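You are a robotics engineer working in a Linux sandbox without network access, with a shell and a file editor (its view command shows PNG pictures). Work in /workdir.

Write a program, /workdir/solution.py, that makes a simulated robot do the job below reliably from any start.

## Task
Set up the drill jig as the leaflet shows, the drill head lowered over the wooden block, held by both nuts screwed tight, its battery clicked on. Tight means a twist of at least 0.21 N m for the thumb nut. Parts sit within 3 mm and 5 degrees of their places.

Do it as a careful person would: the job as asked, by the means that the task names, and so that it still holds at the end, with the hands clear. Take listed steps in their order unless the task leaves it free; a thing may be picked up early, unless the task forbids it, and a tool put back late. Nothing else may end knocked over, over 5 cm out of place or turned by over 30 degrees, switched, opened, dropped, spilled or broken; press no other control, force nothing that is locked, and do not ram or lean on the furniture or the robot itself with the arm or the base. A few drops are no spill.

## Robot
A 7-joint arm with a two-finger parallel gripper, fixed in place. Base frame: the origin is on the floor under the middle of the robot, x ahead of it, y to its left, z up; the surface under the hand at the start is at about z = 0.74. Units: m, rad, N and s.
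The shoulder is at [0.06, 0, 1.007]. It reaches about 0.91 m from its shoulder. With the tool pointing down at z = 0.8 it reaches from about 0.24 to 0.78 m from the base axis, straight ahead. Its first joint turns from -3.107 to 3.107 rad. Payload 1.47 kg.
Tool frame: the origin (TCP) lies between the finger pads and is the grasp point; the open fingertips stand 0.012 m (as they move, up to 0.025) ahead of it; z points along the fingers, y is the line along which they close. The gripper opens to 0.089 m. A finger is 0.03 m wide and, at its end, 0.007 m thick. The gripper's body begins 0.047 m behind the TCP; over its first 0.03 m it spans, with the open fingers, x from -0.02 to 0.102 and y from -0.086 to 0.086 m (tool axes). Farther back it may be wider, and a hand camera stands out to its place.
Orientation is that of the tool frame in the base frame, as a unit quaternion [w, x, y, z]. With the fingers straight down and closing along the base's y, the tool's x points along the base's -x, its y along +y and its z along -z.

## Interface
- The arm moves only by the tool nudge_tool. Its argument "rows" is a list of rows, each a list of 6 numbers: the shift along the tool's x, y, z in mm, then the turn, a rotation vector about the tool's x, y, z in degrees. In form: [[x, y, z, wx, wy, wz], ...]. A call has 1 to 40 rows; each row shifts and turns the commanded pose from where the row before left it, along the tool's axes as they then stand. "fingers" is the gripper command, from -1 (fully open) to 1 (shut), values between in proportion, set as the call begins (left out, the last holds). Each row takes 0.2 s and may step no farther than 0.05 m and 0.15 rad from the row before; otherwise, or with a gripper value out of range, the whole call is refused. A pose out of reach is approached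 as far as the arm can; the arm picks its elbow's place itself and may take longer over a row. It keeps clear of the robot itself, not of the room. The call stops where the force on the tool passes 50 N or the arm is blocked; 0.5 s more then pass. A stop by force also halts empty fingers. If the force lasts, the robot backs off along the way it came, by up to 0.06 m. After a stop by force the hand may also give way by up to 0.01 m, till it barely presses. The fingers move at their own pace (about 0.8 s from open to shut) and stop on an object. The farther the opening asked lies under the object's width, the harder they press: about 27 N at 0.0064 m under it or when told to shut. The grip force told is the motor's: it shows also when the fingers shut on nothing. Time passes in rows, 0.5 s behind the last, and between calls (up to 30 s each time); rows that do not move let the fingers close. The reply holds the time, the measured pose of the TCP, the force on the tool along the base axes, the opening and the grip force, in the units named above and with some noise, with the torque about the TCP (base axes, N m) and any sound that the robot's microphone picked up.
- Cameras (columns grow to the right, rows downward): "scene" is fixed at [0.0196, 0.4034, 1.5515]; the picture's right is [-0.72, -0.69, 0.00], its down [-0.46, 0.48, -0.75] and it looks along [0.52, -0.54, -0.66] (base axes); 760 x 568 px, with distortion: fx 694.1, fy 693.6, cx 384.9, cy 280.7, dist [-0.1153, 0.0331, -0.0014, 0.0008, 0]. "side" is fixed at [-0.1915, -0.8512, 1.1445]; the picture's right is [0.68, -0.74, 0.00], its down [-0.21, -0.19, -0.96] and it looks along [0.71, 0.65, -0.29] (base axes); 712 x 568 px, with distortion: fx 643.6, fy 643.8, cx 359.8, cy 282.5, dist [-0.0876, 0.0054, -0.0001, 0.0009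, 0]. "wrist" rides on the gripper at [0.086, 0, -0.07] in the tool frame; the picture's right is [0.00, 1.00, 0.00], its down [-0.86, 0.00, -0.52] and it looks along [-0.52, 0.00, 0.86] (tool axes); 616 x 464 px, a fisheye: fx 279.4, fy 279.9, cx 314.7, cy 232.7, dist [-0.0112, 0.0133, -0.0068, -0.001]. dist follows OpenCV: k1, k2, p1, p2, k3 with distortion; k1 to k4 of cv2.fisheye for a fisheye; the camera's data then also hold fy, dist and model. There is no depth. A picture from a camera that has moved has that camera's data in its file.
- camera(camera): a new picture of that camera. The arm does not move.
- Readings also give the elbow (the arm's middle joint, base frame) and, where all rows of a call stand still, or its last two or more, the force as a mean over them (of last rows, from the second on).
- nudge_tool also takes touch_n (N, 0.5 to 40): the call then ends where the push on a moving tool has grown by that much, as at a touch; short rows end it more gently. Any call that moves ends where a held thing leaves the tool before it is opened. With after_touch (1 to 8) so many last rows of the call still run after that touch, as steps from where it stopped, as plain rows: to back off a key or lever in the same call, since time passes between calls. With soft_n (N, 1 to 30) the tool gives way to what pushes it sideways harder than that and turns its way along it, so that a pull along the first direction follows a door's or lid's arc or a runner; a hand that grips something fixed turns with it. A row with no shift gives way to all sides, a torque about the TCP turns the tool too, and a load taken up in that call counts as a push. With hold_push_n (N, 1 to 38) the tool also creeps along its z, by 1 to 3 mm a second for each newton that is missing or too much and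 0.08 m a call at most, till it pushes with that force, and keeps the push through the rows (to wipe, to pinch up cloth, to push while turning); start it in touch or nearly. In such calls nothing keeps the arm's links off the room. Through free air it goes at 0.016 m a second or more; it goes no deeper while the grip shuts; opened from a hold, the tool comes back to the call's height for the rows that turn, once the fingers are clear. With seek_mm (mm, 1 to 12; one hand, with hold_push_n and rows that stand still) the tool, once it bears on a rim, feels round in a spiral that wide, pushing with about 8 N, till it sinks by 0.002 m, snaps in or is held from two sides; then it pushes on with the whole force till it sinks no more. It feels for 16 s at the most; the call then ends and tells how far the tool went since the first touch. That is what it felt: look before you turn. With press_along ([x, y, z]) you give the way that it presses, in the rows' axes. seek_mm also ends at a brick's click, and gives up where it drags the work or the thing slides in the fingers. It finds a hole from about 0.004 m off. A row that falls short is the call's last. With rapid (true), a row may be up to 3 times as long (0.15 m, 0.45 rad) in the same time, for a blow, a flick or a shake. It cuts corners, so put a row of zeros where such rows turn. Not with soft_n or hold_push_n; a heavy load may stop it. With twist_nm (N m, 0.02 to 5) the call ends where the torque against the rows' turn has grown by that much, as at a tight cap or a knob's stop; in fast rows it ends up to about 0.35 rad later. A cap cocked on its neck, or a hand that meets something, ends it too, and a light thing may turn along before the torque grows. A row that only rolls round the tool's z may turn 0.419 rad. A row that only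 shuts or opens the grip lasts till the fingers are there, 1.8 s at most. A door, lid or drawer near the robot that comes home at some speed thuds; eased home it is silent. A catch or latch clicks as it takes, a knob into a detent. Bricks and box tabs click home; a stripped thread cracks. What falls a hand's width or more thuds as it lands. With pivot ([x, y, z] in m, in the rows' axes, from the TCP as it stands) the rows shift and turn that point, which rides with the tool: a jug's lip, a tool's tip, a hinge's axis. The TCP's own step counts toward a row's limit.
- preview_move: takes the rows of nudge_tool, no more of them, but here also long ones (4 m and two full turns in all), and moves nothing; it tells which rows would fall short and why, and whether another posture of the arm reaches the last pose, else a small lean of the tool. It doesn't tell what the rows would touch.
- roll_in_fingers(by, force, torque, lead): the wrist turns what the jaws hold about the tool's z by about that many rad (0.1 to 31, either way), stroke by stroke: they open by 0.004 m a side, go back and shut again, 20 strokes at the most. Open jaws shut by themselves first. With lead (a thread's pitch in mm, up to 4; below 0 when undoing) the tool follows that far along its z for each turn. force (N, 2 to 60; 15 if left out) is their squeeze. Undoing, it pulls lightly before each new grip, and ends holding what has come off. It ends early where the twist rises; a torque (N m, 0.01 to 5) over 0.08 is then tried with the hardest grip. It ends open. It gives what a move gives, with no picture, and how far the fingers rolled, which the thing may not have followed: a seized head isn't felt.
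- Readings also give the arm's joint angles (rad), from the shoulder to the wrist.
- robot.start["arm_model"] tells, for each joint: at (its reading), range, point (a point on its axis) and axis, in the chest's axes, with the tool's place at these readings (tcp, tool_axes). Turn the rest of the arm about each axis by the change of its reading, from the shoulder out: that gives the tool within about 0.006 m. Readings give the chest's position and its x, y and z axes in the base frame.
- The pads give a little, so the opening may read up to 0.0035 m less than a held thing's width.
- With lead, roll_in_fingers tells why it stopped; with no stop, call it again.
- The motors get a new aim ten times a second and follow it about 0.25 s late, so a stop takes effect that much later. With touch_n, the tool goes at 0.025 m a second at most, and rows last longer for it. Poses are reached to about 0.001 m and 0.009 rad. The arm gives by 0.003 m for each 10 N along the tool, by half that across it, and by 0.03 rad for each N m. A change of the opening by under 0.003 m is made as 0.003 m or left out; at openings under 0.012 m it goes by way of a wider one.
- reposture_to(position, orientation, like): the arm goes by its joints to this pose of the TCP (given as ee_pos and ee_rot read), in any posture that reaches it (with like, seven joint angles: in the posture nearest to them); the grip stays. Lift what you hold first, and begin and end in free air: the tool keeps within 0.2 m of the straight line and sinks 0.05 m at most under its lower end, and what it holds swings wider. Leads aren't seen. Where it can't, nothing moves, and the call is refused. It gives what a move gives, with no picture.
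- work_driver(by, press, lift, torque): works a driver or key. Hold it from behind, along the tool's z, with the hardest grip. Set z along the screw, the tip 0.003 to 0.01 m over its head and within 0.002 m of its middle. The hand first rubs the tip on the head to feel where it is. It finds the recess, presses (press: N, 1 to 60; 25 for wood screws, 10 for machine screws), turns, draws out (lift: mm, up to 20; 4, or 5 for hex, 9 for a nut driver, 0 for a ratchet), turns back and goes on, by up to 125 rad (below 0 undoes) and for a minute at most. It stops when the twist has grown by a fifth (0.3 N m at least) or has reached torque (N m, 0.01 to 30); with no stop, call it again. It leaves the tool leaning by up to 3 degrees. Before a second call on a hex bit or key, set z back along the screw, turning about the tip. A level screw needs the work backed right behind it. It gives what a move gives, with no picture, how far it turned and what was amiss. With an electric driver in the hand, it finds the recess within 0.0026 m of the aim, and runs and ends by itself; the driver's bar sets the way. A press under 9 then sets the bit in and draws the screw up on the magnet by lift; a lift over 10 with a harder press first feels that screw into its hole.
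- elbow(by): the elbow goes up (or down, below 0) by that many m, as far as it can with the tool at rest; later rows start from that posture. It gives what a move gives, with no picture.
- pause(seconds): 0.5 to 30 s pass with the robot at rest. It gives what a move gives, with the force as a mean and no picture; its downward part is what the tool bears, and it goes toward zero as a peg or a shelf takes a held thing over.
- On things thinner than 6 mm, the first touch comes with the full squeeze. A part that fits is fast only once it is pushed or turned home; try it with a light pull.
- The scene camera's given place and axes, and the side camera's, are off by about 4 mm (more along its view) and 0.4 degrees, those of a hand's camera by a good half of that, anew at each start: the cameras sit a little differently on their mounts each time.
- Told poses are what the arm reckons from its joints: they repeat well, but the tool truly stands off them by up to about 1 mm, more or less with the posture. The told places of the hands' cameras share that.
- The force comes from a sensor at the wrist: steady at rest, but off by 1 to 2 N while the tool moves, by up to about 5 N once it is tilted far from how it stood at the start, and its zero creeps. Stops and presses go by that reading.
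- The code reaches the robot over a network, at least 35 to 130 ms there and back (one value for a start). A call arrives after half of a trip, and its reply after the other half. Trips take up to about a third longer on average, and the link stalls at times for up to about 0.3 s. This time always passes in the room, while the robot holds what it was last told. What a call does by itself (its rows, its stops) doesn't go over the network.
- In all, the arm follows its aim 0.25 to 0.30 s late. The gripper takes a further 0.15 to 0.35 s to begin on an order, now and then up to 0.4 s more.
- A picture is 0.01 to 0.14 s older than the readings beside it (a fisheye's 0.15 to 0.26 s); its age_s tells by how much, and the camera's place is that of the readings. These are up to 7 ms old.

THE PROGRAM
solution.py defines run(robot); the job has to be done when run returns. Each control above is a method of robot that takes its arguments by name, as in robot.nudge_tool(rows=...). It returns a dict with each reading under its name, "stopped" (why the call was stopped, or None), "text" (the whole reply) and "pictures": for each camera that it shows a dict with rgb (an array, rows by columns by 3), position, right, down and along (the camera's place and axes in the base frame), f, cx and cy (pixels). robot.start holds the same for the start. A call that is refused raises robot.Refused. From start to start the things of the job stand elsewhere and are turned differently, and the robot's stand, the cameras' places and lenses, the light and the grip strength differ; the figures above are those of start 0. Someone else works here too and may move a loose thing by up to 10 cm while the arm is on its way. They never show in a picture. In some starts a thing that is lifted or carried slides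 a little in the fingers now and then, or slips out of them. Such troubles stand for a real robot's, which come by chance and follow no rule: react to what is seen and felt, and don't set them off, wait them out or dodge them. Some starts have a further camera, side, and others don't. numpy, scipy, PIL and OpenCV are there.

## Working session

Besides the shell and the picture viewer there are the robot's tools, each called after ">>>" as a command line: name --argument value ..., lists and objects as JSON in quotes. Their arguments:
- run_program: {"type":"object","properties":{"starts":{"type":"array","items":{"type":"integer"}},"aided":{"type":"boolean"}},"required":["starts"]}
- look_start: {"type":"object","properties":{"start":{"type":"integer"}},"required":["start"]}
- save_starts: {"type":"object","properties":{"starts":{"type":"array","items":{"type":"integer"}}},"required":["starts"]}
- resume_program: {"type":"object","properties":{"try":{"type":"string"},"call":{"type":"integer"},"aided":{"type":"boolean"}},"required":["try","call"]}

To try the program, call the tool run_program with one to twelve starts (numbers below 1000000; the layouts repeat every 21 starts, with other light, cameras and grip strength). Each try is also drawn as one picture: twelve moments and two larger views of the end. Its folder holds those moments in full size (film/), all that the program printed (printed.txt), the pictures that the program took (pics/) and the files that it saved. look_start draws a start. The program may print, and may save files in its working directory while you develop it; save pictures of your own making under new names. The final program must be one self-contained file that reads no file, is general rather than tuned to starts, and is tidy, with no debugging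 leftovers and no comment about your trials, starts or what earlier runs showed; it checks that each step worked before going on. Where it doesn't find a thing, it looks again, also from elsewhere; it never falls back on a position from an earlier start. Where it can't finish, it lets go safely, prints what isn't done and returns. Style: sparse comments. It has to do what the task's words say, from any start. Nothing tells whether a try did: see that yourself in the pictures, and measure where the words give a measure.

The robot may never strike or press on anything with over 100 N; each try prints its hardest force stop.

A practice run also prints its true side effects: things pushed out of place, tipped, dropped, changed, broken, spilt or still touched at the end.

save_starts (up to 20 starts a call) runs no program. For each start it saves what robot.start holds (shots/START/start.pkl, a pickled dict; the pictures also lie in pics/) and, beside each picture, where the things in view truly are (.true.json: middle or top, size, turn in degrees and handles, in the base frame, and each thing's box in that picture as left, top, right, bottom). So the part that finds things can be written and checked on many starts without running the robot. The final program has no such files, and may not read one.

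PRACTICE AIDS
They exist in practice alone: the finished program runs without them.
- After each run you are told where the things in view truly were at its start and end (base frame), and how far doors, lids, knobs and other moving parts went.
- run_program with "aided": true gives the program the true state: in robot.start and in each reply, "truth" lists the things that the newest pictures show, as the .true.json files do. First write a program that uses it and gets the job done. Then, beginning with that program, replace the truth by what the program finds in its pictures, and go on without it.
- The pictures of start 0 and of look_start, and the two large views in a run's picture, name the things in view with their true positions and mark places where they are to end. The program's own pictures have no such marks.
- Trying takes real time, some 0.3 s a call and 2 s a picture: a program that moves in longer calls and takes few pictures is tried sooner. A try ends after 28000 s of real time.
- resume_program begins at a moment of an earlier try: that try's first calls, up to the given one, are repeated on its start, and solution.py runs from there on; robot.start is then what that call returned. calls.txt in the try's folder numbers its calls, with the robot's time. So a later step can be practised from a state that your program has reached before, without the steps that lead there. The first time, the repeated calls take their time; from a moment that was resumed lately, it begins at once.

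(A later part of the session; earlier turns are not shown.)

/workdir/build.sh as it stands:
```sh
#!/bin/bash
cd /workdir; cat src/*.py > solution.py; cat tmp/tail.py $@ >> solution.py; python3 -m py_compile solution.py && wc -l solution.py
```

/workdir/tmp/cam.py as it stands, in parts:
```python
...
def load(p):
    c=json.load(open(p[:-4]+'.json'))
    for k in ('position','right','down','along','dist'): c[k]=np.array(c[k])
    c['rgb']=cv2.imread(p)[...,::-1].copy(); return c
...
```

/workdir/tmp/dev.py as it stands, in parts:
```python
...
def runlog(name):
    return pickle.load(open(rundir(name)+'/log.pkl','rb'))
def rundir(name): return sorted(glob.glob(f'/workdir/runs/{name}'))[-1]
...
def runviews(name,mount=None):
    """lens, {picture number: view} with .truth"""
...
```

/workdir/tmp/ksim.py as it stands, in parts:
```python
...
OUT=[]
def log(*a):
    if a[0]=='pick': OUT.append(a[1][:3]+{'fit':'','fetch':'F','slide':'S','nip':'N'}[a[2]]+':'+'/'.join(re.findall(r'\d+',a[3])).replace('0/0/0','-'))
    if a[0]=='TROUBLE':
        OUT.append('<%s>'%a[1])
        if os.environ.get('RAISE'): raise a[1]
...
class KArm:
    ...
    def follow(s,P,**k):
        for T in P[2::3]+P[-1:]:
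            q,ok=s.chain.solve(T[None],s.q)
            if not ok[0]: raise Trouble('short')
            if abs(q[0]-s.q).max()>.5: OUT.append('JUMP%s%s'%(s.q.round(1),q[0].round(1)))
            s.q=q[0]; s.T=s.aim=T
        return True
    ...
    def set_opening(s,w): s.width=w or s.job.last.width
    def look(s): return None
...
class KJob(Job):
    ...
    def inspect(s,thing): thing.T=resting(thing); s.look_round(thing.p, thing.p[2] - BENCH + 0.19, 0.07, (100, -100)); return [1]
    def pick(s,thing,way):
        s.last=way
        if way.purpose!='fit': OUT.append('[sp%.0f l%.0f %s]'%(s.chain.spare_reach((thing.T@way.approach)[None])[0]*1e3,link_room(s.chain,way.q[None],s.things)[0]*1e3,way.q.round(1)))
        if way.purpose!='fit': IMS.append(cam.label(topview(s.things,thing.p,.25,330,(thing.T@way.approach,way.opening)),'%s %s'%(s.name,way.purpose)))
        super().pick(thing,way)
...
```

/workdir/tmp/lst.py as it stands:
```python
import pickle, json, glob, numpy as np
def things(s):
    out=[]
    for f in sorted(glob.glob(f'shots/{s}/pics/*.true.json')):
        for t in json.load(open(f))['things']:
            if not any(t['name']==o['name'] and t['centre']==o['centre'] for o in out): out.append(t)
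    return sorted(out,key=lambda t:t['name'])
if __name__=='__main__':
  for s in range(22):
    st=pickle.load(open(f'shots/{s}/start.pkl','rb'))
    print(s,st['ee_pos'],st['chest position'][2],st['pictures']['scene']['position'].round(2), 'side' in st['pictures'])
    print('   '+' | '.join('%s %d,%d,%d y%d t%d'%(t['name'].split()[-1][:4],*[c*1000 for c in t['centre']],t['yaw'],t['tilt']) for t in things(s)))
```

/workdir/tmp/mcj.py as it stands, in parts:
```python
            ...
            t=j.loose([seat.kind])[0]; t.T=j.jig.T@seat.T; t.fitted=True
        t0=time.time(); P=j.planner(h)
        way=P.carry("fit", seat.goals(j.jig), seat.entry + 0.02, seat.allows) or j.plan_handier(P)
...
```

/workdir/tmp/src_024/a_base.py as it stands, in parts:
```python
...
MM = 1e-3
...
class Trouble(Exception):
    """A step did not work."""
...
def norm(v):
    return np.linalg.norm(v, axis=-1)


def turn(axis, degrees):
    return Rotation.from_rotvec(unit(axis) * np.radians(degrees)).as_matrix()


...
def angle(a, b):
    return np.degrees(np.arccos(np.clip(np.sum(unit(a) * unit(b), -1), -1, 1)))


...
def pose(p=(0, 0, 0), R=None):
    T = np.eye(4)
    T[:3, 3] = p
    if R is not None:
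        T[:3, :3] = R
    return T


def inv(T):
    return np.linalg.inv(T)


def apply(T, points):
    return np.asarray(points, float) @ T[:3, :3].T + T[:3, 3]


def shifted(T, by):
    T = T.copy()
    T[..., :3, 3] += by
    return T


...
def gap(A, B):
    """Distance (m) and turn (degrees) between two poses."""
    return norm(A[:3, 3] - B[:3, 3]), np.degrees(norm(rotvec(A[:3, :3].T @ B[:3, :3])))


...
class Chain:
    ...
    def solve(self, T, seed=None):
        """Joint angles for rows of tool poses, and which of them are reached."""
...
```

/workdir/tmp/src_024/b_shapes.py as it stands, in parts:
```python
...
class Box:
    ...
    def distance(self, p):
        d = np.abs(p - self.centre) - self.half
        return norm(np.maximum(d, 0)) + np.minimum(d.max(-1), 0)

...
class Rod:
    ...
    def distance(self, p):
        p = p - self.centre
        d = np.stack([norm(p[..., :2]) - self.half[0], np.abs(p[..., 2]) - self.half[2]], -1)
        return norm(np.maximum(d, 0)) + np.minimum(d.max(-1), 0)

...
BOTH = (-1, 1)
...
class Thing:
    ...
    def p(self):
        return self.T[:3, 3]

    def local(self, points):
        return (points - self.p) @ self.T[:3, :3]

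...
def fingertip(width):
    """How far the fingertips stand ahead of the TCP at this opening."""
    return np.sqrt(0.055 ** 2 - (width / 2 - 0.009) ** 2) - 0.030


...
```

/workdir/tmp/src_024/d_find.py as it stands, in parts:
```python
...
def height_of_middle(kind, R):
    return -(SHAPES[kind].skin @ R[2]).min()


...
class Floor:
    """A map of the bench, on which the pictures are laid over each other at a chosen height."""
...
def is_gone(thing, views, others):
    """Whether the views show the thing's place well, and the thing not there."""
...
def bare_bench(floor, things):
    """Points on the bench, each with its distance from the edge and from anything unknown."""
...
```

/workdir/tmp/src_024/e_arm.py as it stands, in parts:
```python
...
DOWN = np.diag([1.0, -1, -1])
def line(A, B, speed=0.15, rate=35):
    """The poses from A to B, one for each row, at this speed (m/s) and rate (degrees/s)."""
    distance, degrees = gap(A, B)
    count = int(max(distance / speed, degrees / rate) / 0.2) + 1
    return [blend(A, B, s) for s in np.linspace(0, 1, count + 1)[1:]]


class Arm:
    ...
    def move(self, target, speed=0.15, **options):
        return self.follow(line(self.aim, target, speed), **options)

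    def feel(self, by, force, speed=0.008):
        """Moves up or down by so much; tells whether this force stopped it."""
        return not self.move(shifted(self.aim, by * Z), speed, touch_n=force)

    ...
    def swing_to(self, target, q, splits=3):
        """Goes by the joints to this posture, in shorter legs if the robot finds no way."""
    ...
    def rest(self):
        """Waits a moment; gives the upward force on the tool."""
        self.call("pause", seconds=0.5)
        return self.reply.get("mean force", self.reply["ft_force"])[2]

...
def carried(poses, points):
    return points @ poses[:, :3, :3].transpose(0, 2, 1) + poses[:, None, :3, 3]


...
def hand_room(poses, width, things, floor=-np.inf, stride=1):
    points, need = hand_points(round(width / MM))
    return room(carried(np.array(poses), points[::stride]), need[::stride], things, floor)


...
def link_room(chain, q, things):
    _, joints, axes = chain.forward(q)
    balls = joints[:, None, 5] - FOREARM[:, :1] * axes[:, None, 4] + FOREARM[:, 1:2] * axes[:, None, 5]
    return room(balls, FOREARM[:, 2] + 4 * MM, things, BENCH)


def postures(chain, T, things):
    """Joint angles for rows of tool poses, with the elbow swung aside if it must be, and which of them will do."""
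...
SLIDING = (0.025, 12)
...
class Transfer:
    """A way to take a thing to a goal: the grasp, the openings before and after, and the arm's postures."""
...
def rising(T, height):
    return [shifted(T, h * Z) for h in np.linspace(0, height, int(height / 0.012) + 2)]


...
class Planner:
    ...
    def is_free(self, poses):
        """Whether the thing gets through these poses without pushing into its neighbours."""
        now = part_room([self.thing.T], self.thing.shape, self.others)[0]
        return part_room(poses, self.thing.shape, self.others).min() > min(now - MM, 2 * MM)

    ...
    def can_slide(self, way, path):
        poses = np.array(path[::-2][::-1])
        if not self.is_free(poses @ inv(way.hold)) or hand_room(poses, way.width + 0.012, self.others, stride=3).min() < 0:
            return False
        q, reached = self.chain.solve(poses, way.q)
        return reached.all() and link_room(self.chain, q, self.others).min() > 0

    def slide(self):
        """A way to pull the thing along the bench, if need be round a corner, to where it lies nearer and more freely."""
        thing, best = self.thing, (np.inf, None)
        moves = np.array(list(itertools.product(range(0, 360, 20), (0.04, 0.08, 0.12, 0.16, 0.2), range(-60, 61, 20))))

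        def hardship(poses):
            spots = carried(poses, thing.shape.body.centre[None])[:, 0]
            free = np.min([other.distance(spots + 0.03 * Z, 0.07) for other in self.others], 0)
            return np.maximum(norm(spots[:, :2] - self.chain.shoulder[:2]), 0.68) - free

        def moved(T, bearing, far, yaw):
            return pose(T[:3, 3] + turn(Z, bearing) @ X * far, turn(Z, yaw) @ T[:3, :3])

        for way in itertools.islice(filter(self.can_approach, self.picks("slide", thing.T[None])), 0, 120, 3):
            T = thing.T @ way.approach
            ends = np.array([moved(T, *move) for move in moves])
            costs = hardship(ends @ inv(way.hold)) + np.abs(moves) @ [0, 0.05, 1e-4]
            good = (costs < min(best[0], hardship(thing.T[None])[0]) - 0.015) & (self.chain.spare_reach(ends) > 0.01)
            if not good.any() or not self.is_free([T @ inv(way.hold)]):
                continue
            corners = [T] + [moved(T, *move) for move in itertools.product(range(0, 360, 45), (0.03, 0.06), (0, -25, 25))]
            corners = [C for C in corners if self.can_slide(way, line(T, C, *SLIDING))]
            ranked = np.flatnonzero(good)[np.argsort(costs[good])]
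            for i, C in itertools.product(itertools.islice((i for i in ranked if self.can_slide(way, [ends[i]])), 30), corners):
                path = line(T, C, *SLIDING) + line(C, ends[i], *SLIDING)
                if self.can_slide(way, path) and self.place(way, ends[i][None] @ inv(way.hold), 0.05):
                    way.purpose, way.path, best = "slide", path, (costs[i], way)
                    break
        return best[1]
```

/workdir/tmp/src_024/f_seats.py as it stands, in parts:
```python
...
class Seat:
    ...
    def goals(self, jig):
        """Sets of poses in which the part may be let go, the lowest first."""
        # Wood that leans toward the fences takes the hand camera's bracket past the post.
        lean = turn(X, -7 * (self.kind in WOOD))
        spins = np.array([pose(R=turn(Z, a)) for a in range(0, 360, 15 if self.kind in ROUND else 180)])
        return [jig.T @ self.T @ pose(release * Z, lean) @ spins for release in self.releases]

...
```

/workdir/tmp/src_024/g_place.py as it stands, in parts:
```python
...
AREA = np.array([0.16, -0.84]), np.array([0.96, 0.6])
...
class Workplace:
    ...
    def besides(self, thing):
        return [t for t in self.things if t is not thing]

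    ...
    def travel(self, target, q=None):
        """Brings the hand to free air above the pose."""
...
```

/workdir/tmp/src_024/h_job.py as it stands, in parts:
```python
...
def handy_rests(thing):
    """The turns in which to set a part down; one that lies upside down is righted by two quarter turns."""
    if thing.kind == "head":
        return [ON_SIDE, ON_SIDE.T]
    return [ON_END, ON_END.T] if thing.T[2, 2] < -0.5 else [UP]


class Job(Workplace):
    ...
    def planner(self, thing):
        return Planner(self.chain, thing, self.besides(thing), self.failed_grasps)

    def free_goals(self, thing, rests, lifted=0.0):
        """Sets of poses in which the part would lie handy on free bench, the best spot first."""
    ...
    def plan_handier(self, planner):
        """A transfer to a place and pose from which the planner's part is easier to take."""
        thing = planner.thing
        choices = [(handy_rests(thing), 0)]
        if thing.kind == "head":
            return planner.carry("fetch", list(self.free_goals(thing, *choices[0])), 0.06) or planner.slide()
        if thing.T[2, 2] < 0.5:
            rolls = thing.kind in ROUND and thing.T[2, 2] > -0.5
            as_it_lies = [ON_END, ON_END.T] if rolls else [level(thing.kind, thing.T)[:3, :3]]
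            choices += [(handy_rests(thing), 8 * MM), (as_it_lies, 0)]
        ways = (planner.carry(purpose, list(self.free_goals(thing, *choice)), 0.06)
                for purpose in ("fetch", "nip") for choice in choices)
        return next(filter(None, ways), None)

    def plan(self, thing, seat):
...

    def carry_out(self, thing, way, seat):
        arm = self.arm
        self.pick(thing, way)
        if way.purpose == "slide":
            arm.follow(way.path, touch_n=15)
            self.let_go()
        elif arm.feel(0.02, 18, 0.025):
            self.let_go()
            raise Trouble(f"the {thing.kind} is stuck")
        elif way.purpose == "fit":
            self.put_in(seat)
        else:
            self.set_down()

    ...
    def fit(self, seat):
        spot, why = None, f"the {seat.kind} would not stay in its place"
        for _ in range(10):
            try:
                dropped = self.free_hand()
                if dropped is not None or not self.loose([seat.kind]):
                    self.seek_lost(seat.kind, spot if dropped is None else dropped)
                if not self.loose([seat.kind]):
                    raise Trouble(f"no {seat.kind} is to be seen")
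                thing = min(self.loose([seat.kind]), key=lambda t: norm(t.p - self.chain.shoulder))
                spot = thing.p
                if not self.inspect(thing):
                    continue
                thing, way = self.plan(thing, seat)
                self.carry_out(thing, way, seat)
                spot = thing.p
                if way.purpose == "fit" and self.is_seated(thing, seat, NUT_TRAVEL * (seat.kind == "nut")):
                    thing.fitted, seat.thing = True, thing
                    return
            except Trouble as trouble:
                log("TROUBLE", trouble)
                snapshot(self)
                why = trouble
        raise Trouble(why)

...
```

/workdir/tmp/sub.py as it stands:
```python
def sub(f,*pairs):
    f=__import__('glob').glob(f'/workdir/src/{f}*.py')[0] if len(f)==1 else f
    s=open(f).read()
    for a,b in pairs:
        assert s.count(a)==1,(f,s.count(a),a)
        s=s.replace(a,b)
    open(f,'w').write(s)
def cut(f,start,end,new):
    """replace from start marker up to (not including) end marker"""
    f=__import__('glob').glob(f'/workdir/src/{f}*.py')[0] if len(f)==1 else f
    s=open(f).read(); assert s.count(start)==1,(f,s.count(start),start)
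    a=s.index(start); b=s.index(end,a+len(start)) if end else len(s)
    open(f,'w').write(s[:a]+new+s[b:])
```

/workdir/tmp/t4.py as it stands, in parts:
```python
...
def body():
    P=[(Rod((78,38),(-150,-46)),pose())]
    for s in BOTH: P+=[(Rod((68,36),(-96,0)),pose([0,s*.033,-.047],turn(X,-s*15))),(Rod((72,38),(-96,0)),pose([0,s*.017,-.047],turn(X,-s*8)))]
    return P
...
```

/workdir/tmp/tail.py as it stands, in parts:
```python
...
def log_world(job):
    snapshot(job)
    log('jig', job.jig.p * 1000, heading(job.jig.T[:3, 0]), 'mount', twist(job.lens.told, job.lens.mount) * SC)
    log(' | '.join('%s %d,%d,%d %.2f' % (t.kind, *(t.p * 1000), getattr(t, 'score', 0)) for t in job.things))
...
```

View /workdir/tmp/a.png

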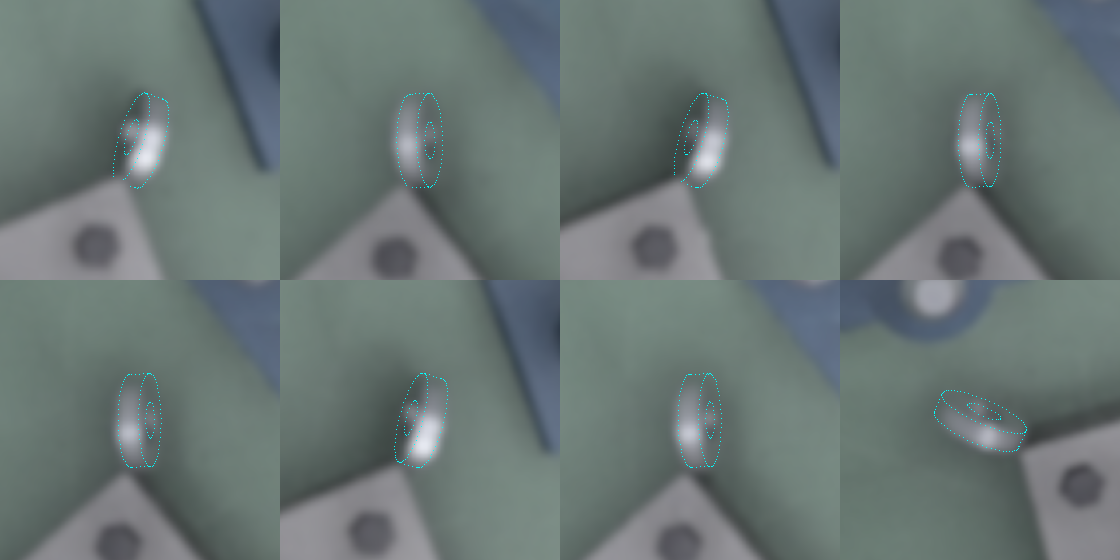

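```bash
cd /workdir; export OMP_NUM_THREADS=1 OPENBLAS_NUM_THREADS=1; cat > tmp/e.py <<'EOF'
from sub import *
sub('e',('''        if not self.is_free(poses @ inv(way.hold)) or hand_room(poses, way.width + 0.012, self.others, stride=3).min() < 0:
            return False
        q, reached = self.chain.solve(poses, way.q)
        return reached.all() and link_room(self.chain, q, self.others).min() > 0
''','''        width = min(way.opening, way.width + 0.012)
        if not self.is_free(poses @ inv(way.hold)) or hand_room(poses, width, self.others, stride=3).min() < 0:
            return False
        q, reached = self.chain.solve(poses, way.q)
        return reached.all() and link_room(self.chain, q, self.others).min() > 0

    def hardship(self, poses):
        """Grows as the thing lies farther out and nearer to its neighbours."""
        spots = carried(poses, self.thing.shape.body.centre[None])[:, 0]
        free = np.min([other.distance(spots + 0.03 * Z, 0.07) for other in self.others], 0)
        return np.maximum(norm(spots[:, :2] - self.chain.shoulder[:2]), 0.68) - free
'''),
('''        def hardship(poses):
            spots = carried(poses, thing.shape.body.centre[None])[:, 0]
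            free = np.min([other.distance(spots + 0.03 * Z, 0.07) for other in self.others], 0)
            return np.maximum(norm(spots[:, :2] - self.chain.shoulder[:2]), 0.68) - free

''',''),
("costs = hardship(ends","costs = self.hardship(ends"),("best[0], hardship(","best[0], self.hardship("),
('''                    way.purpose, way.path, best = "slide", path, (costs[i], way)
                    break
        return best[1]
''','''                    way.purpose, way.path, best = "slide", path, (costs[i], way)
                    break
        return best[1]

    def presses(self):
        """Ways to set the shut fingertips on the thing's top, beside its hole, the most upright first."""
        thing = self.thing
        skin = apply(thing.T, thing.shape.skin)
        top = skin[skin[:, 2] > skin[:, 2].max() - MM].mean(0)
        aside = 6.5 * MM * (thing.kind in ("washer", "nut") and abs(thing.T[2, 2]) > 0.99)
        corners = np.array([(a * 15.5 * MM, b * 5 * MM, fingertip(0)) for a in BOTH for b in BOTH])
        for lean, roll, yaw in itertools.product((4, 20, 35, 50, 62), (0, 180, 90, 270), range(0, 360, 15)):
            R = turn(Z, yaw) @ turn(Y, lean) @ DOWN @ turn(Z, roll)
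            edge = R @ corners[np.argsort(corners @ R[2])[:2]].mean(0)
            T = pose(top + turn(Z, yaw) @ X * aside - edge, R)
            if hand_room([T], 0, self.others)[0] > MM and hand_room(rising(T, 0.1), 0, self.others).min() > MM:
                q, reached = postures(self.chain, T[None], self.others)
                if reached[0] and all(gap(T, F)[0] > 0.02 or gap(T, F)[1] > 25 for F in self.failed):
                    yield Transfer(inv(thing.T) @ T, inv(thing.T) @ T, 0, 0, q[0], None)

    def drag(self):
        """A way to draw the thing out of a tight spot under the shut fingertips."""
        thing, ways = self.thing, list(self.presses())
        moves = np.array([turn(Z, bearing) @ X * far for bearing in range(0, 360, 10) for far in (0.02, 0.04, 0.07, 0.11)])
        ends = np.array([shifted(thing.T, by) for by in moves])
        gains = self.hardship(thing.T[None]) - self.hardship(ends) - norm(moves) / 20
        for i in np.argsort(-gains)[:np.sum(gains > 0)]:
            for way in ways if self.is_free(line(thing.T, ends[i], *SLIDING)) else []:
                way.purpose, way.path = "drag", line(thing.T @ way.hold, ends[i] @ way.hold, *SLIDING)
                if self.can_slide(way, way.path) and hand_room(rising(way.path[-1], 0.1), 0, self.others).min() > MM:
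                    return way
        return None
'''))
sub('h',('''        ways = (planner.carry(purpose, list(self.free_goals(thing, *choice)), 0.06)
                for purpose in ("fetch", "nip") for choice in choices)
        return next(filter(None, ways), None)
''','''        if norm(thing.p[:2] - self.chain.shoulder[:2]) > 0.7:
            return carry("fetch") or carry("nip") or planner.drag()
        return carry("fetch") or planner.drag() or carry("nip")
'''),
('''        if thing.kind == "head":
            return planner.carry("fetch", list(self.free_goals(thing, *choices[0])), 0.06) or planner.slide()
''','''
        def carry(purpose):
            ways = (planner.carry(purpose, list(self.free_goals(thing, *choice)), 0.06) for choice in choices)
            return next(filter(None, ways), None)

        if thing.kind == "head":
            return carry("fetch") or planner.slide()
'''),
('''    def carry_out(self, thing, way, seat):
        arm = self.arm
''','''    def drag(self, thing, way):
        arm, T = self.arm, thing.T @ way.approach
        self.failed_grasps.append(T)
        self.travel(shifted(T, 0.03 * Z), way.q)
        view = arm.look()
        if is_gone(thing, [view], self.besides(thing)):
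            raise Trouble(f"the {thing.kind} has moved")
        log("pick", thing.kind, "drag", "lean %.0f by" % angle(T[:3, 2], -Z), (way.path[-1] - T)[:3, 3] / MM)
        arm.set_opening(0)
        if arm.move(shifted(T, 4 * MM * Z), 0.025, touch_n=4):
            arm.feel(-8 * MM, 3)
        deeper = (arm.aim[2, 3] - T[2, 3] - 1.5 * MM) * Z
        if not arm.touched or deeper[2] > 3 * MM:
            raise Trouble(f"the fingers missed the {thing.kind}")
        arm.follow([shifted(P, deeper) for P in [T] * 3 + way.path], touch_n=10)
        log("  dragged", deeper / MM, arm.touched, arm.reply["ft_force"])
        thing.T = shifted(thing.T, (arm.T - T)[:3, 3] * [1, 1, 0])

    def carry_out(self, thing, way, seat):
        arm = self.arm
        if way.purpose == "drag":
            self.drag(thing, way)
            return
'''),
("for _ in range(10):\n            try:","for _ in range(14):\n            try:"))
s=open('/workdir/tmp/ksim.py').read().replace("'nip':'N'","'nip':'N','drag':'D'").replace("    def pick(s,thing,way):","    def drag(s,thing,way): OUT.append('DRAG'+thing.kind); thing.T=way.path[-1]@inv(way.hold)\n    def pick(s,thing,way):"); open('/workdir/tmp/ksim.py','w').write(s)
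s=open('/workdir/tmp/mcj.py').read()
a=s.index("        t0=time.time()")
s=s[:a]+'''        t0=time.time(); print((inv(j.jig.T)@h.T)[:3,2],end=' ')
        for _ in range(4):
            P=j.planner(h); P.nips=[]
            way=P.carry("fit", seat.goals(j.jig), seat.entry + 0.02, seat.allows) or j.plan_handier(P)
            print(way and '%s%.0f'%(way.purpose,angle((h.T@way.approach)[:3,2],-Z)),end=' ')
            if not way or way.purpose!='drag': break
            h.T=way.path[-1]@inv(way.hold); p=j.jig.local(h.p); print((p[:2]*1e3).round(),end=' ')
            if abs(p[0])>.125 or abs(p[1])>.075: h.T[2,3]=.74+height_of_middle(kind,h.T[:3,:3])
        print('%.0fs'%(time.time()-t0),flush=True)
'''
open('/workdir/tmp/mcj.py','w').write(s)
EOF
python3 tmp/e.py
(timeout 570 python3 tmp/mcj.py pin:0:30 nut:0:30 > tmp/m1.txt 2>&1 &) ; timeout 570 python3 tmp/mcj.py washer:0:40 sleeve:0:12 battery:0:12 > tmp/m2.txt 2>&1; sleep 2; wc -l tmp/m[12].txt; cat tmp/m1.txt tmp/m2.txt | grep -E "drag|None|rror"
```

```text
  60 tmp/m1.txt
  64 tmp/m2.txt
 124 total
pin 3 [-21.  17.   7.] [-1.    0.08  0.  ] drag62 [-21. -93.] fit53 17s
pin 4 [133.   2.  -9.] [-0.15 -0.99  0.  ] drag4 [ 152. -106.] fit53 8s
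pin 7 [38. 79. -9.] [-0.99 -0.16  0.  ] drag4 [-66. 117.] fit53 6s
pin 10 [137. -58.  -9.] [-0.88 -0.47  0.  ] drag4 [ 137. -128.] fit53 11s
pin 18 [-125.   94.   -9.] [-0.39  0.92  0.  ] drag4 [-209.  165.] fetch53 12s
pin 19 [-24.  85.  -9.] [0.99 0.15 0.  ] drag4 [-78. 130.] fetch53 13s
pin 21 [-123.   26.   -9.] [-0.12 -0.99  0.  ] drag4 [-189.    2.] fit53 7s
pin 28 [106.  77.  -9.] [-1.  -0.1  0. ] None 5s
pin 29 [-135.    1.   -9.] [-0.12  0.99  0.  ] drag4 [-196.  -34.] fit53 8s
nut 15 [103.  11.   8.] [-0. -0. -1.] drag50 [158. -84.] fetch45 24s
washer 2 [-72. -40.   2.] [0. 0. 1.] drag20 [-127. -136.] fit0 23s
washer 4 [133.   2. -14.] [0. 0. 1.] drag20 [ 152. -106.] fit0 9s
washer 14 [ 99. -28.   2.] [0. 0. 1.] drag35 [  44. -123.] fit0 19s
washer 21 [84. 21.  2.] [0. 0. 1.] None 12s
washer 27 [ 59. -37.   2.] [0. 0. 1.] drag35 [   4. -132.] fit0 16s
washer 29 [-135.    1.  -14.] [0. 0. 1.] drag20 [-196.  -34.] fit0 10s
washer 32 [-102.   14.    2.] [0. 0. 1.] drag50 [-197.  -41.] fit0 18s
washer 33 [  5. -52.   2.] [0. 0. 1.] drag35 [ -50. -147.] fit0 16s
washer 36 [-96. -20.   2.] [0. 0. 1.] drag50 [-191.  -75.] fit0 14s
washer 37 [ 61. -36.   2.] [0. 0. 1.] drag35 [   6. -131.] fit0 14s
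washer 38 [ -4. -50.   2.] [0. 0. 1.] drag35 [ -59. -145.] fit0 15s
sleeve 1 [-142.   51.   -5.] [-0.24  0.97  0.  ] drag4 [-142.  161.] fetch23 24s
sleeve 4 [133.   2.  -5.] [-0.15 -0.99  0.  ] drag4 [ 133. -108.] fit53 15s
battery 4 [-85.  39.  20.] [-0.99 -0.13  0.  ] drag35 [-85. 149.] fit68 60s
```

```bash
cd /workdir; cat tmp/x_onjig.py; echo ------; cat tmp/x_drop.py; echo -----; cat src/c_view.py
```

```text
class DropJob(Job):
    dropped = set()
    def hover(self, seat):
        super().hover(seat)
        if id(seat) not in self.dropped and seat.kind in DROP:
            self.dropped.add(id(seat)); arm = self.arm
            rng = np.random.default_rng(int(arm.reply['time_s'] * 1000))
            for _ in range(100):
                by = self.jig.T[:3, :3] @ [rng.uniform(-.03, .03), rng.uniform(-.055, .055), 0.01]
                if norm(by[:2]) > .018 and self.spare(np.array(line(arm.aim, shifted(arm.aim, by), .05))).min() > .002: break
            arm.move(shifted(arm.aim, by))
            log('DROP', seat.kind, by * 1000)
            arm.set_opening(self.way.width + .012); arm.move(shifted(arm.aim, .03 * Z)); arm.set_opening(0)
            raise Trouble('dropped on purpose')
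    def screw(self, seat): pass
DROP = 'board block sleeve washer nut battery'
Job = DropJob
------

# dev: drops each part once, tilted, on the way to the jig
import os
class DropJob(Job):
    dropped = set()
    def hover(self, seat):
        if id(seat) not in self.dropped and seat.kind in DROP:
            self.dropped.add(id(seat)); arm = self.arm
            rng = np.random.default_rng(int(arm.reply['time_s'] * 1000))
            spot = next(self.free_goals(self.held, [UP]))[0][:3, 3]
            lean = 0 if seat.kind == 'head' else rng.uniform(30, 70)
            self.travel(pose(spot + (0.16 if seat.kind == 'head' else rng.uniform(.12, .2)) * Z, turn(Z, self.bearing(spot) + 90) @ turn(Y, -lean) @ DOWN))
            log('DROP', seat.kind, lean, arm.T[:3, 3] * 1000)
            arm.set_opening(OPEN); arm.set_opening(0)
            raise Trouble('dropped on purpose')
        super().hover(seat)
    def screw(self, seat):
        if 'screw' in DROP: super().screw(seat)
DROP = 'pin board block sleeve head washer nut battery'
Job = DropJob
-----


# ---------------------------------------------------------------- pictures

# Each colour as middles and spreads of the three tones (see View.tones), counted from the bench's.
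COLOURS = {
    "bench": [(0, 0, 0, 0.03, 0.03, 0.35), (0, 0, -0.7, 0.04, 0.04, 0.4)],
    "blue": [(-0.06, 0.35, -0.5, 0.06, 0.05, 0.5)],
    "brass": [(0.33, -0.62, -0.2, 0.07, 0.15, 0.55), (0.27, -0.3, 0.65, 0.05, 0.12, 0.15)],
    "brown": [(0.42, -0.09, -0.45, 0.04, 0.04, 0.35)],
    "grey": [(0.17, 0.14, -0.4, 0.04, 0.04, 0.9)],
    "orange": [(0.76, -0.62, -0.8, 0.1, 0.16, 0.45)],
    "red": [(1.2, -0.02, -1.4, 0.25, 0.12, 0.45)],
    "wood": [(0.28, -0.06, 0.3, 0.035, 0.04, 0.35)],
}


class Lens:
    """The hand camera: its rays, its place on the tool, and the bench colour that other colours are told from."""

    def __init__(self, picture, tool):
        self.focal, self.middle = np.array([picture["f"], picture["fy"]]), np.array([picture["cx"], picture["cy"]])
        self.bend = np.append(np.array(picture["dist"])[::-1], 1)
        self.size = picture["rgb"].shape[:2]
        flat = (np.indices(self.size)[::-1].transpose(1, 2, 0) - self.middle) / self.focal
        angles = np.linspace(0, 1.5, 500)
        off = np.interp(norm(flat), angles * np.polyval(self.bend, angles ** 2), angles)
        self.rays = np.dstack([unit(flat) * np.sin(off)[..., None], np.cos(off)])
        self.circle = norm(flat * self.focal) < 0.485 * self.size[1]
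        self.told = inv(tool) @ self.frame(picture)
        self.mount = self.told.copy()
        self.bench = None

    @staticmethod
    def frame(picture):
        axes = np.stack([picture["right"], picture["down"], picture["along"]], 1)
        return pose(picture["position"], Rotation.from_matrix(axes).as_matrix())

    def pixels(self, p):
        r = norm(p[..., :2]) + 1e-12
        off = np.minimum(np.arctan2(r, p[..., 2]), 1.5)
        return p[..., :2] * (off * np.polyval(self.bend, off ** 2) / r)[..., None] * self.focal + self.middle

    def clear_of_hand(self, width):
        mask = np.zeros(self.size, np.uint8)
        for piece, T, _, _ in hand_pieces(width)[:12]:
            uv = self.pixels(apply(inv(self.mount) @ T, piece.skin(0.01)))
            cv2.fillConvexPoly(mask, cv2.convexHull(np.rint(uv).astype(np.int32)), 1)
        return self.circle & (cv2.dilate(mask, np.ones((5, 5))) == 0)

    def learn_bench(self, views):
        tones = np.vstack([v.tones()[v.clear][::20] for v in views])
        for _ in range(4):
            self.bench = np.median(tones, 0)
            off = norm(tones[:, :2] - self.bench[:2])
            tones = tones[off < np.percentile(off, 80)]


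class View:
    def __init__(self, lens, picture, tcp, width):
        self.lens = lens
        self.tool = pose(tcp, lens.frame(picture)[:3, :3] @ lens.told[:3, :3].T)
        self.image = cv2.GaussianBlur(picture["rgb"].astype(np.float32), (0, 0), 0.7)
        self.clear = lens.clear_of_hand(width)
        self.shares = None

    @property
    def T(self):
        return self.tool @ self.lens.mount

    @property
    def eye(self):
        return self.T[:3, 3]

    def pixels(self, points):
        return self.lens.pixels(apply(inv(self.T), points))

    def pixel_size(self, point):
        return norm(point - self.eye) / self.lens.focal[0]

    def at(self, layer, uv):
        rows, columns = self.lens.size
        u, v = np.rint(uv[..., 0]).astype(int), np.rint(uv[..., 1]).astype(int)
        return layer[v.clip(0, rows - 1), u.clip(0, columns - 1)] * ((v > 1) & (v < rows - 2))

    def tones(self):
        """Per pixel: red and blue against green, and brightness, all as logarithms."""
        r, g, b = np.log(self.image + 5).transpose(2, 0, 1)
        return np.dstack([r - g, b - g, g])

    def share(self, colours, window=np.s_[:]):
        """Per pixel, how likely it has one of these colours."""
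        if self.shares is None:
            tones = self.tones() - self.lens.bench.astype(np.float32)
            bench = self.clear & (norm(tones[..., :2]) < 0.06)
            if bench.sum() > 3000:
                tones[..., 2] -= np.median(tones[bench, 2])
            odds = {}
            for name, blobs in COLOURS.items():
                odds[name] = sum((1 + np.sum(((tones - b[:3]) / b[3:]) ** 2, -1) / 8) ** -6 / b[3:].prod()
                                 for b in np.float32(blobs))
            total = sum(odds.values())
            self.shares = {name: (o / total).astype(np.float16) for name, o in odds.items()}
        return sum(self.shares[c][window].astype(np.float32) for c in colours)

    def outline(self, thing, others, pitch=2.5):
        """The thing's visible edges: points, their pixels and the pixel direction across them."""
        eye = self.eye
        pitch = max(pitch * self.pixel_size(thing.p), thing.shape.radius / 45)
        points, along = thing.shape.edges(thing.local(eye), pitch)
        points, along = apply(thing.T, points), along @ thing.T[:3, :3].T
        seen = self.at(self.clear, self.pixels(points)) & ~thing.hides(eye, points, 0.1 * MM)
        for other in others:
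            seen[seen] = ~other.hides(eye, points[seen] + 2 * MM * unit(eye - points[seen]))
        points, along = points[seen], along[seen]
        uv = self.pixels(points)
        return points, uv, unit(self.pixels(points + 1e-4 * along) - uv)[:, ::-1] * [1, -1]

    def nearest_edges(self, uv, across, reach):
        """How many pixels off the picture's edge lies from each point, and how clear that edge is."""
        half = int(2 * (2.5 * reach + 1.5))
        steps = np.arange(-half, half + 1) / 2
        profile = 0
        for side in (-1, 0, 1):
            p = np.float32((uv + side * across[:, ::-1] * [1, -1])[:, None] + steps[:, None] * across[:, None])
            profile = profile + cv2.remap(self.image, p[..., 0], p[..., 1], cv2.INTER_CUBIC) / 3
        slope = norm(profile[:, 2:] - profile[:, :-2]) / np.sqrt(profile[:, 1:-1].mean((1, 2)) + 20)[:, None]
        a, b, c = slope[:, :-2], slope[:, 1:-1], slope[:, 2:]
        offset = steps[2:-2] + np.clip(0.25 * (a - c) / np.minimum(a - 2 * b + c, -1e-6), -0.3, 0.3)
        clarity = np.clip((b - 0.25) / 1.0, 0, 1) * ((b >= a) & (b > c) & self.at(self.clear, p[:, 2:-2]))
        best = np.arange(len(uv)), np.argmax(clarity * np.exp(-(offset / reach) ** 2 / 4), 1)
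        return offset[best], clarity[best]

    def edge_terms(self, thing, others, reach):
        """Edge points, pixels that each moves per metre, the pixels it is off, and its weight."""
        points, uv, across = self.outline(thing, others)
        if not len(points):
            return points, points, np.zeros(0), np.zeros(0)
        offset, clarity = self.nearest_edges(uv, across, reach)
        moved = self.pixels(points[:, None] + 1e-5 * np.eye(3)) - uv[:, None]
        slope = np.sum(moved * across[:, None], -1) / 1e-5
        return points, slope, offset, clarity / (1 + (offset / reach) ** 2) ** 2


def stiffness(shift_mm, turn_degrees, axes=np.eye(3)):
    """How firmly a pose is believed, from its expected errors along and about the given axes."""
    errors = np.hstack([np.broadcast_to(shift_mm, 3) * MM, np.radians(np.broadcast_to(turn_degrees, 3))])
    frame = np.kron(np.eye(2), axes)
    return frame @ np.diag(errors ** -2.0) @ frame.T


def twist(A, B):
    return np.hstack([B[:3, 3] - A[:3, 3], rotvec(B[:3, :3] @ A[:3, :3].T)])


def twisted(T, by):
    return pose(T[:3, 3] + by[:3], spin(by[3:]) @ T[:3, :3])


def align(thing, views, others, belief, reaches=(3, 2, 1.5, 1, 1, 0.7, 0.7)):
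    """Moves the thing's pose onto the edges in the pictures; gives the share of its edges that were met."""
    expected, met = thing.T, 0.0
    for reach in reaches:
        points, slope, offset, weight = map(np.concatenate, zip(*(v.edge_terms(thing, others, reach) for v in views)))
        J = np.hstack([slope, np.cross(points - thing.p, slope)])
        step = np.linalg.solve(J.T @ (J * weight[:, None]) + belief,
                               J.T @ (weight * offset) + belief @ twist(thing.T, expected))
        thing.T, met = twisted(thing.T, step), weight.sum() / (len(weight) + 5)
    return met


def calibrate(lens, jig, views, others):
    """Finds the camera's place on the tool together with the jig's pose."""
    expected = jig.T
    belief = np.zeros((12, 12))
    belief[:6, :6] = stiffness((20, 20, 0.3), (0.02, 0.02, 5))
    belief[6:, 6:] = stiffness(2.5, 0.25)
    for reach in (5, 4, 3, 3, 2, 2, 1.5, 1, 1, 0.7, 0.7, 0.5, 0.5):
        H, b = belief.copy(), belief @ np.hstack([twist(jig.T, expected), twist(lens.mount, lens.told)])
        for view in views:
            points, slope, offset, weight = view.edge_terms(jig, others, reach)
            R = view.tool[:3, :3]
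            J = np.hstack([slope, np.cross(points - jig.p, slope), -slope @ R, -np.cross(points - view.eye, slope) @ R])
            H += J.T @ (J * weight[:, None])
            b += J.T @ (weight * offset)
        step = np.linalg.solve(H, b)
        jig.T, lens.mount = twisted(jig.T, step[:6]), twisted(lens.mount, step[6:])
```

```bash
cd /workdir; export OMP_NUM_THREADS=1 OPENBLAS_NUM_THREADS=1; cat > tmp/mkresume.py <<'EOF'
"""mkresume RUN SNAPCALL: writes tmp/x_resume.py, which restores the job's state of that snapshot"""
from dev import *
name,call=sys.argv[1],int(sys.argv[2])
lens,V=runviews(name); st,L=runlog(name)
n,p,S,q=[s for s in pickle.load(open(rundir(name)+'/snaps.pkl','rb')) if s[0]==call][0]
W=[Thing(k,T) for k,T,f in pickle.load(open(rundir(name)+'/snaps.pkl','rb'))[0][2]]
bare=bare_bench(Floor([V[j] for j in range(1,11)],[],*AREA,.01),W)
st={k:v for k,v in st.items() if k!='truth'}; st['pictures']={'wrist':st['pictures']['wrist']}
import base64,zlib
blob=base64.b64encode(zlib.compress(pickle.dumps((st,lens.size,lens.mount,lens.bench,bare,S))))
open('/workdir/tmp/x_resume.py','w').write('''
import base64, zlib
ST, SIZE, MOUNT, BENCHTONE, BARE, SNAP = pickle.loads(zlib.decompress(base64.b64decode(%r)))
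class ResumeJob(Job):
    def __init__(self, robot):
        ST['pictures']['wrist']['rgb'] = np.zeros(SIZE + (3,), np.uint8); robot.start = ST
        super().__init__(robot); self.arm.rest(); self.arm.aim = self.arm.T; self.arm.opening = -1
        self.arm.swing_to(self.arm.T, self.arm.q)
    def survey(self):
        self.lens.mount, self.lens.bench, self.bare = MOUNT, BENCHTONE, BARE
        for k, T, f in SNAP: self.things.append(Thing(k, T)); self.things[-1].fitted = f
        self.jig = self.things[0]; log_world(self)
        for seat in self.seats:
            seat.thing = next((t for t in self.things if t.fitted and t.kind == seat.kind and norm(t.p - (self.jig.T @ seat.T)[:3, 3]) < .01), None)
    def fit(self, seat):
        if not seat.thing:
            if seat.kind in STOP_AT: raise Trouble('enough')
            super().fit(seat)
STOP_AT = %r
Job = ResumeJob
'''%(blob,sys.argv[3:]))
EOF
python3 tmp/mkresume.py 024_start103 287 nut && ./build.sh tmp/x_resume.py
```

```text
1960 solution.py
```

>>> resume_program --try "024_start103" --call 287 --aided true

```text
start 103: the program ran to its end; ended at 606 s after 54 calls; force stops 0; side effects: none; picture: runs/027_start103/film.png
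truly, at the start (base frame, m): waste board middle [0.687, -0.273, 0.746], turned -31.0 degrees; wooden block middle [0.514, 0.243, 0.749], turned -99.0 degrees; stop pin middle [0.66, 0.005, 0.764], turned -78.0 degrees; depth sleeve middle [0.615, 0.18, 0.797], turned -90.0 degrees; thick washer middle [0.52, -0.385, 0.758], turned -90.0 degrees; stop pin middle [0.465, 0.018, 0.764], turned -106.0 degrees; depth sleeve middle [0.615, 0.12, 0.797], turned -90.0 degrees; thick washer middle [0.513, -0.453, 0.75], turned -83.0 degrees; small drill head middle [0.61, -0.455, 0.827], turned -90.0 degrees; thumb nut middle [0.413, -0.506, 0.748], turned 18.0 degrees; thumb nut middle [0.466, -0.561, 0.748], turned -19.0 degrees; battery pack middle [0.434, -0.338, 0.757], turned 28.0 degrees
truly, at the end (base frame, m): waste board middle [0.535, -0.2, 0.762], turned 90.0 degrees; wooden block middle [0.536, -0.2, 0.777], turned 90.0 degrees; stop pin middle [0.502, -0.235, 0.768], turned -106.0 degrees; depth sleeve middle [0.535, -0.278, 0.805], turned -138.0 degrees; thick washer middle [0.535, -0.122, 0.875], turned -96.0 degrees; stop pin middle [0.502, -0.165, 0.768], turned -74.0 degrees; depth sleeve middle [0.535, -0.122, 0.805], turned -123.0 degrees; thick washer middle [0.535, -0.278, 0.875], turned 38.0 degrees; small drill head middle [0.535, -0.201, 0.862], turned -90.0 degrees; thumb nut middle [0.413, -0.506, 0.748], turned 18.0 degrees; thumb nut middle [0.466, -0.561, 0.748], turned -19.0 degrees; battery pack middle [0.434, -0.338, 0.757], turned 28.0 degrees
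Stopped: enough.
Not done: nut, nut, battery.
```

```bash
cd /workdir; tail -n +3 runs/027_*/log.txt | cut -c1-200
```

```text
10/2/502s inspect washer 0.92 [ 0.58 -0.33 -1.04 -0.    0.   -0.19] err [-0.6 -0.4 -0.6]
13/3/526s pick washer drag lean 4 by [60.62 35.    0.  ]
17/3/540s   dragged [-0.   -0.   -3.83] False [0.1, -0.2, 0.0]
26/5/552s GONE washer [ 666.62 -290.74  751.43] [51.6 27.3  9.4]
26/5/552s search washer [(array([ 614.22, -318.61,  743.25]), 1.5, array([-0.8, -0.6,  1.3]))]
33/7/561s inspect washer 1.42 [-0.13 -0.28 -0.82 -0.   -0.   -0.  ] err [-0.9 -0.9  0.4]
37/8/569s pick washer fit lean 0 pitch 0 askew 70 0.69 [ 0.26 -0.34  0.01 -0.   -0.    0.  ] err [-0.6 -1.2  0.5]
40/8/579s   width 22.7 [-0.3, -0.2, -0.4] [-0.31 -0.54  0.88  0.26 -0.04  0.21]
45/9/588s   held err [-0.1 -0.7  0.1]
48/9/595s   down False [-0.09  0.14 -0.14 -0.12 -0.04  0.07] [0.2, -0.2, -0.2]
52/10/599s   seated 1.35 [-0.   -0.36 -0.73 -0.36 -0.45  0.  ] -true [-0.2 -0.6  0.7] [1.35 1.17 1.13 1.08 1.07 1.11 1.09]
54/10/606s cpu 24.25
```

```bash
cd /workdir; sed -i 's/arm.feel(-8 \* MM, 3)/arm.feel(-0.01, 3)/' src/h_job.py; cat > tmp/x_near.py <<'EOF'

class DropJob(Job):
    dropped = set(); force = False
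    def hover(self, seat):
        super().hover(seat)
        if id(seat) not in self.dropped and seat.kind in DROP:
            self.dropped.add(id(seat)); arm = self.arm
            rng = np.random.default_rng(int(arm.reply['time_s'] * 1000))
            for _ in range(300):
                spot = apply(self.jig.T, [rng.uniform(-.125, .125), rng.uniform(-.075, .075), 0])
                by = (spot - self.held.p) * [1, 1, 0]
                if .03 < norm(by) < .09: break
            self.travel(shifted(arm.aim, by), arm.q)
            log('DROP', seat.kind, self.jig.local(spot) * 1000)
            arm.set_opening(self.way.width + .012); arm.move(shifted(arm.aim, .03 * Z)); arm.set_opening(0)
            self.force = FORCE
            raise Trouble('dropped on purpose')
    def plan(self, thing, seat):
        log('  at', self.jig.local(thing.p) * 1000, thing.T[:3, 2])
        if self.force:
            self.force = False; way = self.planner(thing).drag()
            if way: return thing, way
        return super().plan(thing, seat)
    def screw(self, *a): pass
DROP, FORCE = 'pin sleeve washer nut battery', True
Job = DropJob
EOF
./build.sh tmp/x_near.py
```

```text
1966 solution.py
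```

>>> run_program --starts '[8,11,13,16]' --aided true

```text
start 8: the program ran to its end; ended at 1919 s after 925 calls; force stops 0; side effects: dj sleeve0 was dropped, not set down; dj nut1 was dropped, not set down; dj nut0 was dropped, not set down; picture: runs/028_start8/film.png
truly, at the start (base frame, m): waste board middle [0.69, -0.144, 0.746], turned 150.0 degrees; wooden block middle [0.438, 0.254, 0.749], turned 139.0 degrees; stop pin middle [0.401, -0.035, 0.764], turned 132.0 degrees; depth sleeve middle [0.615, 0.23, 0.797], turned -90.0 degrees; thick washer middle [0.52, -0.335, 0.758], turned -90.0 degrees; stop pin middle [0.515, 0.014, 0.764], turned -80.0 degrees; depth sleeve middle [0.615, 0.17, 0.797], turned -90.0 degrees; thick washer middle [0.524, -0.433, 0.75], turned -91.0 degrees; small drill head middle [0.61, -0.405, 0.827], turned -90.0 degrees; thumb nut middle [0.383, -0.207, 0.748], turned 174.0 degrees; thumb nut middle [0.345, -0.397, 0.748], turned 114.0 degrees; battery pack middle [0.704, -0.417, 0.757], turned 35.0 degrees
truly, at the end (base frame, m): waste board middle [0.535, -0.15, 0.762], turned 90.0 degrees; wooden block middle [0.536, -0.151, 0.777], turned 90.0 degrees; stop pin middle [0.502, -0.185, 0.768], turned -39.0 degrees; depth sleeve middle [0.535, -0.228, 0.805], turned 101.0 degrees; thick washer middle [0.534, -0.228, 0.875], turned -88.0 degrees; stop pin middle [0.502, -0.115, 0.768], turned -87.0 degrees; depth sleeve middle [0.535, -0.072, 0.805], turned -178.0 degrees; thick washer middle [0.535, -0.072, 0.875], turned -68.0 degrees; small drill head middle [0.535, -0.151, 0.862], turned -90.0 degrees; thumb nut middle [0.535, -0.072, 0.893], turned 153.0 degrees; thumb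 nut middle [0.551, -0.154, 0.798], turned 119.0 degrees; battery pack middle [0.704, -0.417, 0.757], turned 35.0 degrees
Stopped: there is no way to take hold of the nut.
Not done: nut, battery.

start 11: the program ran to its end; ended at 2261 s after 1447 calls; force stops 0; side effects: dj pack is still touched; dj nut1 was dropped, not set down; dj pin0 was dropped, not set down; dj pack was dropped, not set down; dj sleeve1 was dropped, not set down; picture: runs/028_start11/film.png
truly, at the start (base frame, m): waste board middle [0.662, 0.049, 0.746], turned 29.0 degrees; wooden block middle [0.488, 0.138, 0.749], turned -46.0 degrees; stop pin middle [0.678, -0.043, 0.764], turned -112.0 degrees; depth sleeve middle [0.615, 0.28, 0.797], turned -90.0 degrees; thick washer middle [0.52, -0.285, 0.758], turned -90.0 degrees; stop pin middle [0.668, 0.218, 0.764], turned -33.0 degrees; depth sleeve middle [0.615, 0.22, 0.797], turned -90.0 degrees; thick washer middle [0.517, -0.383, 0.75], turned -66.0 degrees; small drill head middle [0.7, -0.284, 0.763], turned 12.0 degrees; thumb nut middle [0.521, -0.44, 0.756], turned -108.0 degrees; thumb nut middle [0.451, -0.355, 0.748], turned -117.0 degrees; battery pack middle [0.413, -0.293, 0.757], turned 66.0 degrees
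truly, at the end (base frame, m): waste board middle [0.535, -0.101, 0.762], turned -89.0 degrees; wooden block middle [0.536, -0.101, 0.777], turned -90.0 degrees; stop pin middle [0.502, -0.065, 0.768], turned -153.0 degrees; depth sleeve middle [0.535, -0.022, 0.805], turned -120.0 degrees; thick washer middle [0.535, -0.022, 0.875], turned -158.0 degrees; stop pin middle [0.502, -0.135, 0.768], turned -35.0 degrees; depth sleeve middle [0.535, -0.178, 0.805], turned -34.0 degrees; thick washer middle [0.535, -0.178, 0.875], turned 115.0 degrees; small drill head middle [0.535, -0.1, 0.862], turned 90.0 degrees; thumb nut middle [0.535, -0.022, 0.893], turned -139.0 degrees; thumb nut middle [0.535, -0.178, 0.893], turned 49.0 degrees; battery pack middle [0.177, -0.033, 0.752], turned -90.0 degrees
Stopped: the robot refused a move: it found no way there; nothing moved.
Not done: battery.

start 13: the program ran to its end; ended at 918 s after 312 calls; force stops 0; side effects: none; picture: runs/028_start13/film.png
truly, at the start (base frame, m): waste board middle [0.664, -0.202, 0.746], turned 8.0 degrees; wooden block middle [0.33, -0.102, 0.749], turned 50.0 degrees; stop pin middle [0.681, -0.35, 0.764], turned 101.0 degrees; depth sleeve middle [0.615, 0.08, 0.797], turned -90.0 degrees; thick washer middle [0.53, -0.481, 0.756], turned -89.0 degrees; stop pin middle [0.717, -0.077, 0.764], turned 11.0 degrees; depth sleeve middle [0.615, 0.02, 0.797], turned -90.0 degrees; thick washer middle [0.523, -0.554, 0.75], turned -64.0 degrees; small drill head middle [0.61, -0.555, 0.827], turned -90.0 degrees; thumb nut middle [0.413, -0.403, 0.748], turned 164.0 degrees; thumb nut middle [0.542, -0.652, 0.756], turned 149.0 degrees; battery pack middle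 [0.451, -0.68, 0.757], turned -167.0 degrees
truly, at the end (base frame, m): waste board middle [0.664, -0.202, 0.746], turned 8.0 degrees; wooden block middle [0.33, -0.102, 0.749], turned 50.0 degrees; stop pin middle [0.548, -0.391, 0.763], turned 122.0 degrees; depth sleeve middle [0.615, 0.08, 0.797], turned -90.0 degrees; thick washer middle [0.53, -0.481, 0.756], turned -89.0 degrees; stop pin middle [0.505, -0.259, 0.763], turned -13.0 degrees; depth sleeve middle [0.615, 0.02, 0.797], turned -90.0 degrees; thick washer middle [0.523, -0.554, 0.75], turned -64.0 degrees; small drill head middle [0.61, -0.555, 0.827], turned -90.0 degrees; thumb nut middle [0.413, -0.403, 0.748], turned 164.0 degrees; thumb nut middle [0.542, -0.652, 0.756], turned 149.0 degrees; battery pack middle [0.451, -0.68, 0.757], turned -167.0 degrees
Stopped: there is no way to take hold of the pin.
Not done: pin, board, block, sleeve, sleeve, head, washer, washer, nut, nut, battery.

start 16: the program ran to its end; ended at 1743 s after 1008 calls; force stops 0; side effects: none; picture: runs/028_start16/film.png
truly, at the start (base frame, m): waste board middle [0.72, -0.139, 0.746], turned 81.0 degrees; wooden block middle [0.339, 0.014, 0.749], turned 12.0 degrees; stop pin middle [0.403, -0.079, 0.764], turned -127.0 degrees; depth sleeve middle [0.615, 0.18, 0.797], turned -90.0 degrees; thick washer middle [0.53, -0.389, 0.756], turned -98.0 degrees; stop pin middle [0.747, 0.132, 0.764], turned -62.0 degrees; depth sleeve middle [0.615, 0.12, 0.797], turned -90.0 degrees; thick washer middle [0.519, -0.469, 0.75], turned -78.0 degrees; small drill head middle [0.61, -0.455, 0.827], turned -90.0 degrees; thumb nut middle [0.309, -0.378, 0.748], turned -180.0 degrees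; thumb nut middle [0.361, -0.488, 0.748], turned 95.0 degrees; battery pack middle [0.331, -0.303, 0.757], turned -75.0 degrees
truly, at the end (base frame, m): waste board middle [0.535, -0.201, 0.762], turned 90.0 degrees; wooden block middle [0.534, -0.2, 0.777], turned -90.0 degrees; stop pin middle [0.502, -0.165, 0.768], turned 28.0 degrees; depth sleeve middle [0.535, -0.278, 0.805], turned -50.0 degrees; thick washer middle [0.481, -0.552, 0.751], turned -52.0 degrees; stop pin middle [0.502, -0.235, 0.768], turned -50.0 degrees; depth sleeve middle [0.535, -0.123, 0.805], turned -123.0 degrees; thick washer middle [0.534, -0.122, 0.875], turned -67.0 degrees; small drill head middle [0.535, -0.2, 0.862], turned -90.0 degrees; thumb nut middle [0.309, -0.378, 0.748], turned -180.0 degrees; thumb nut middle [0.361, -0.488, 0.748], turned 95.0 degrees; battery pack middle [0.331, -0.303, 0.757], turned -73.0 degrees
Stopped: the washer would not stay in its place.
Not done: washer, nut, nut, battery.
```

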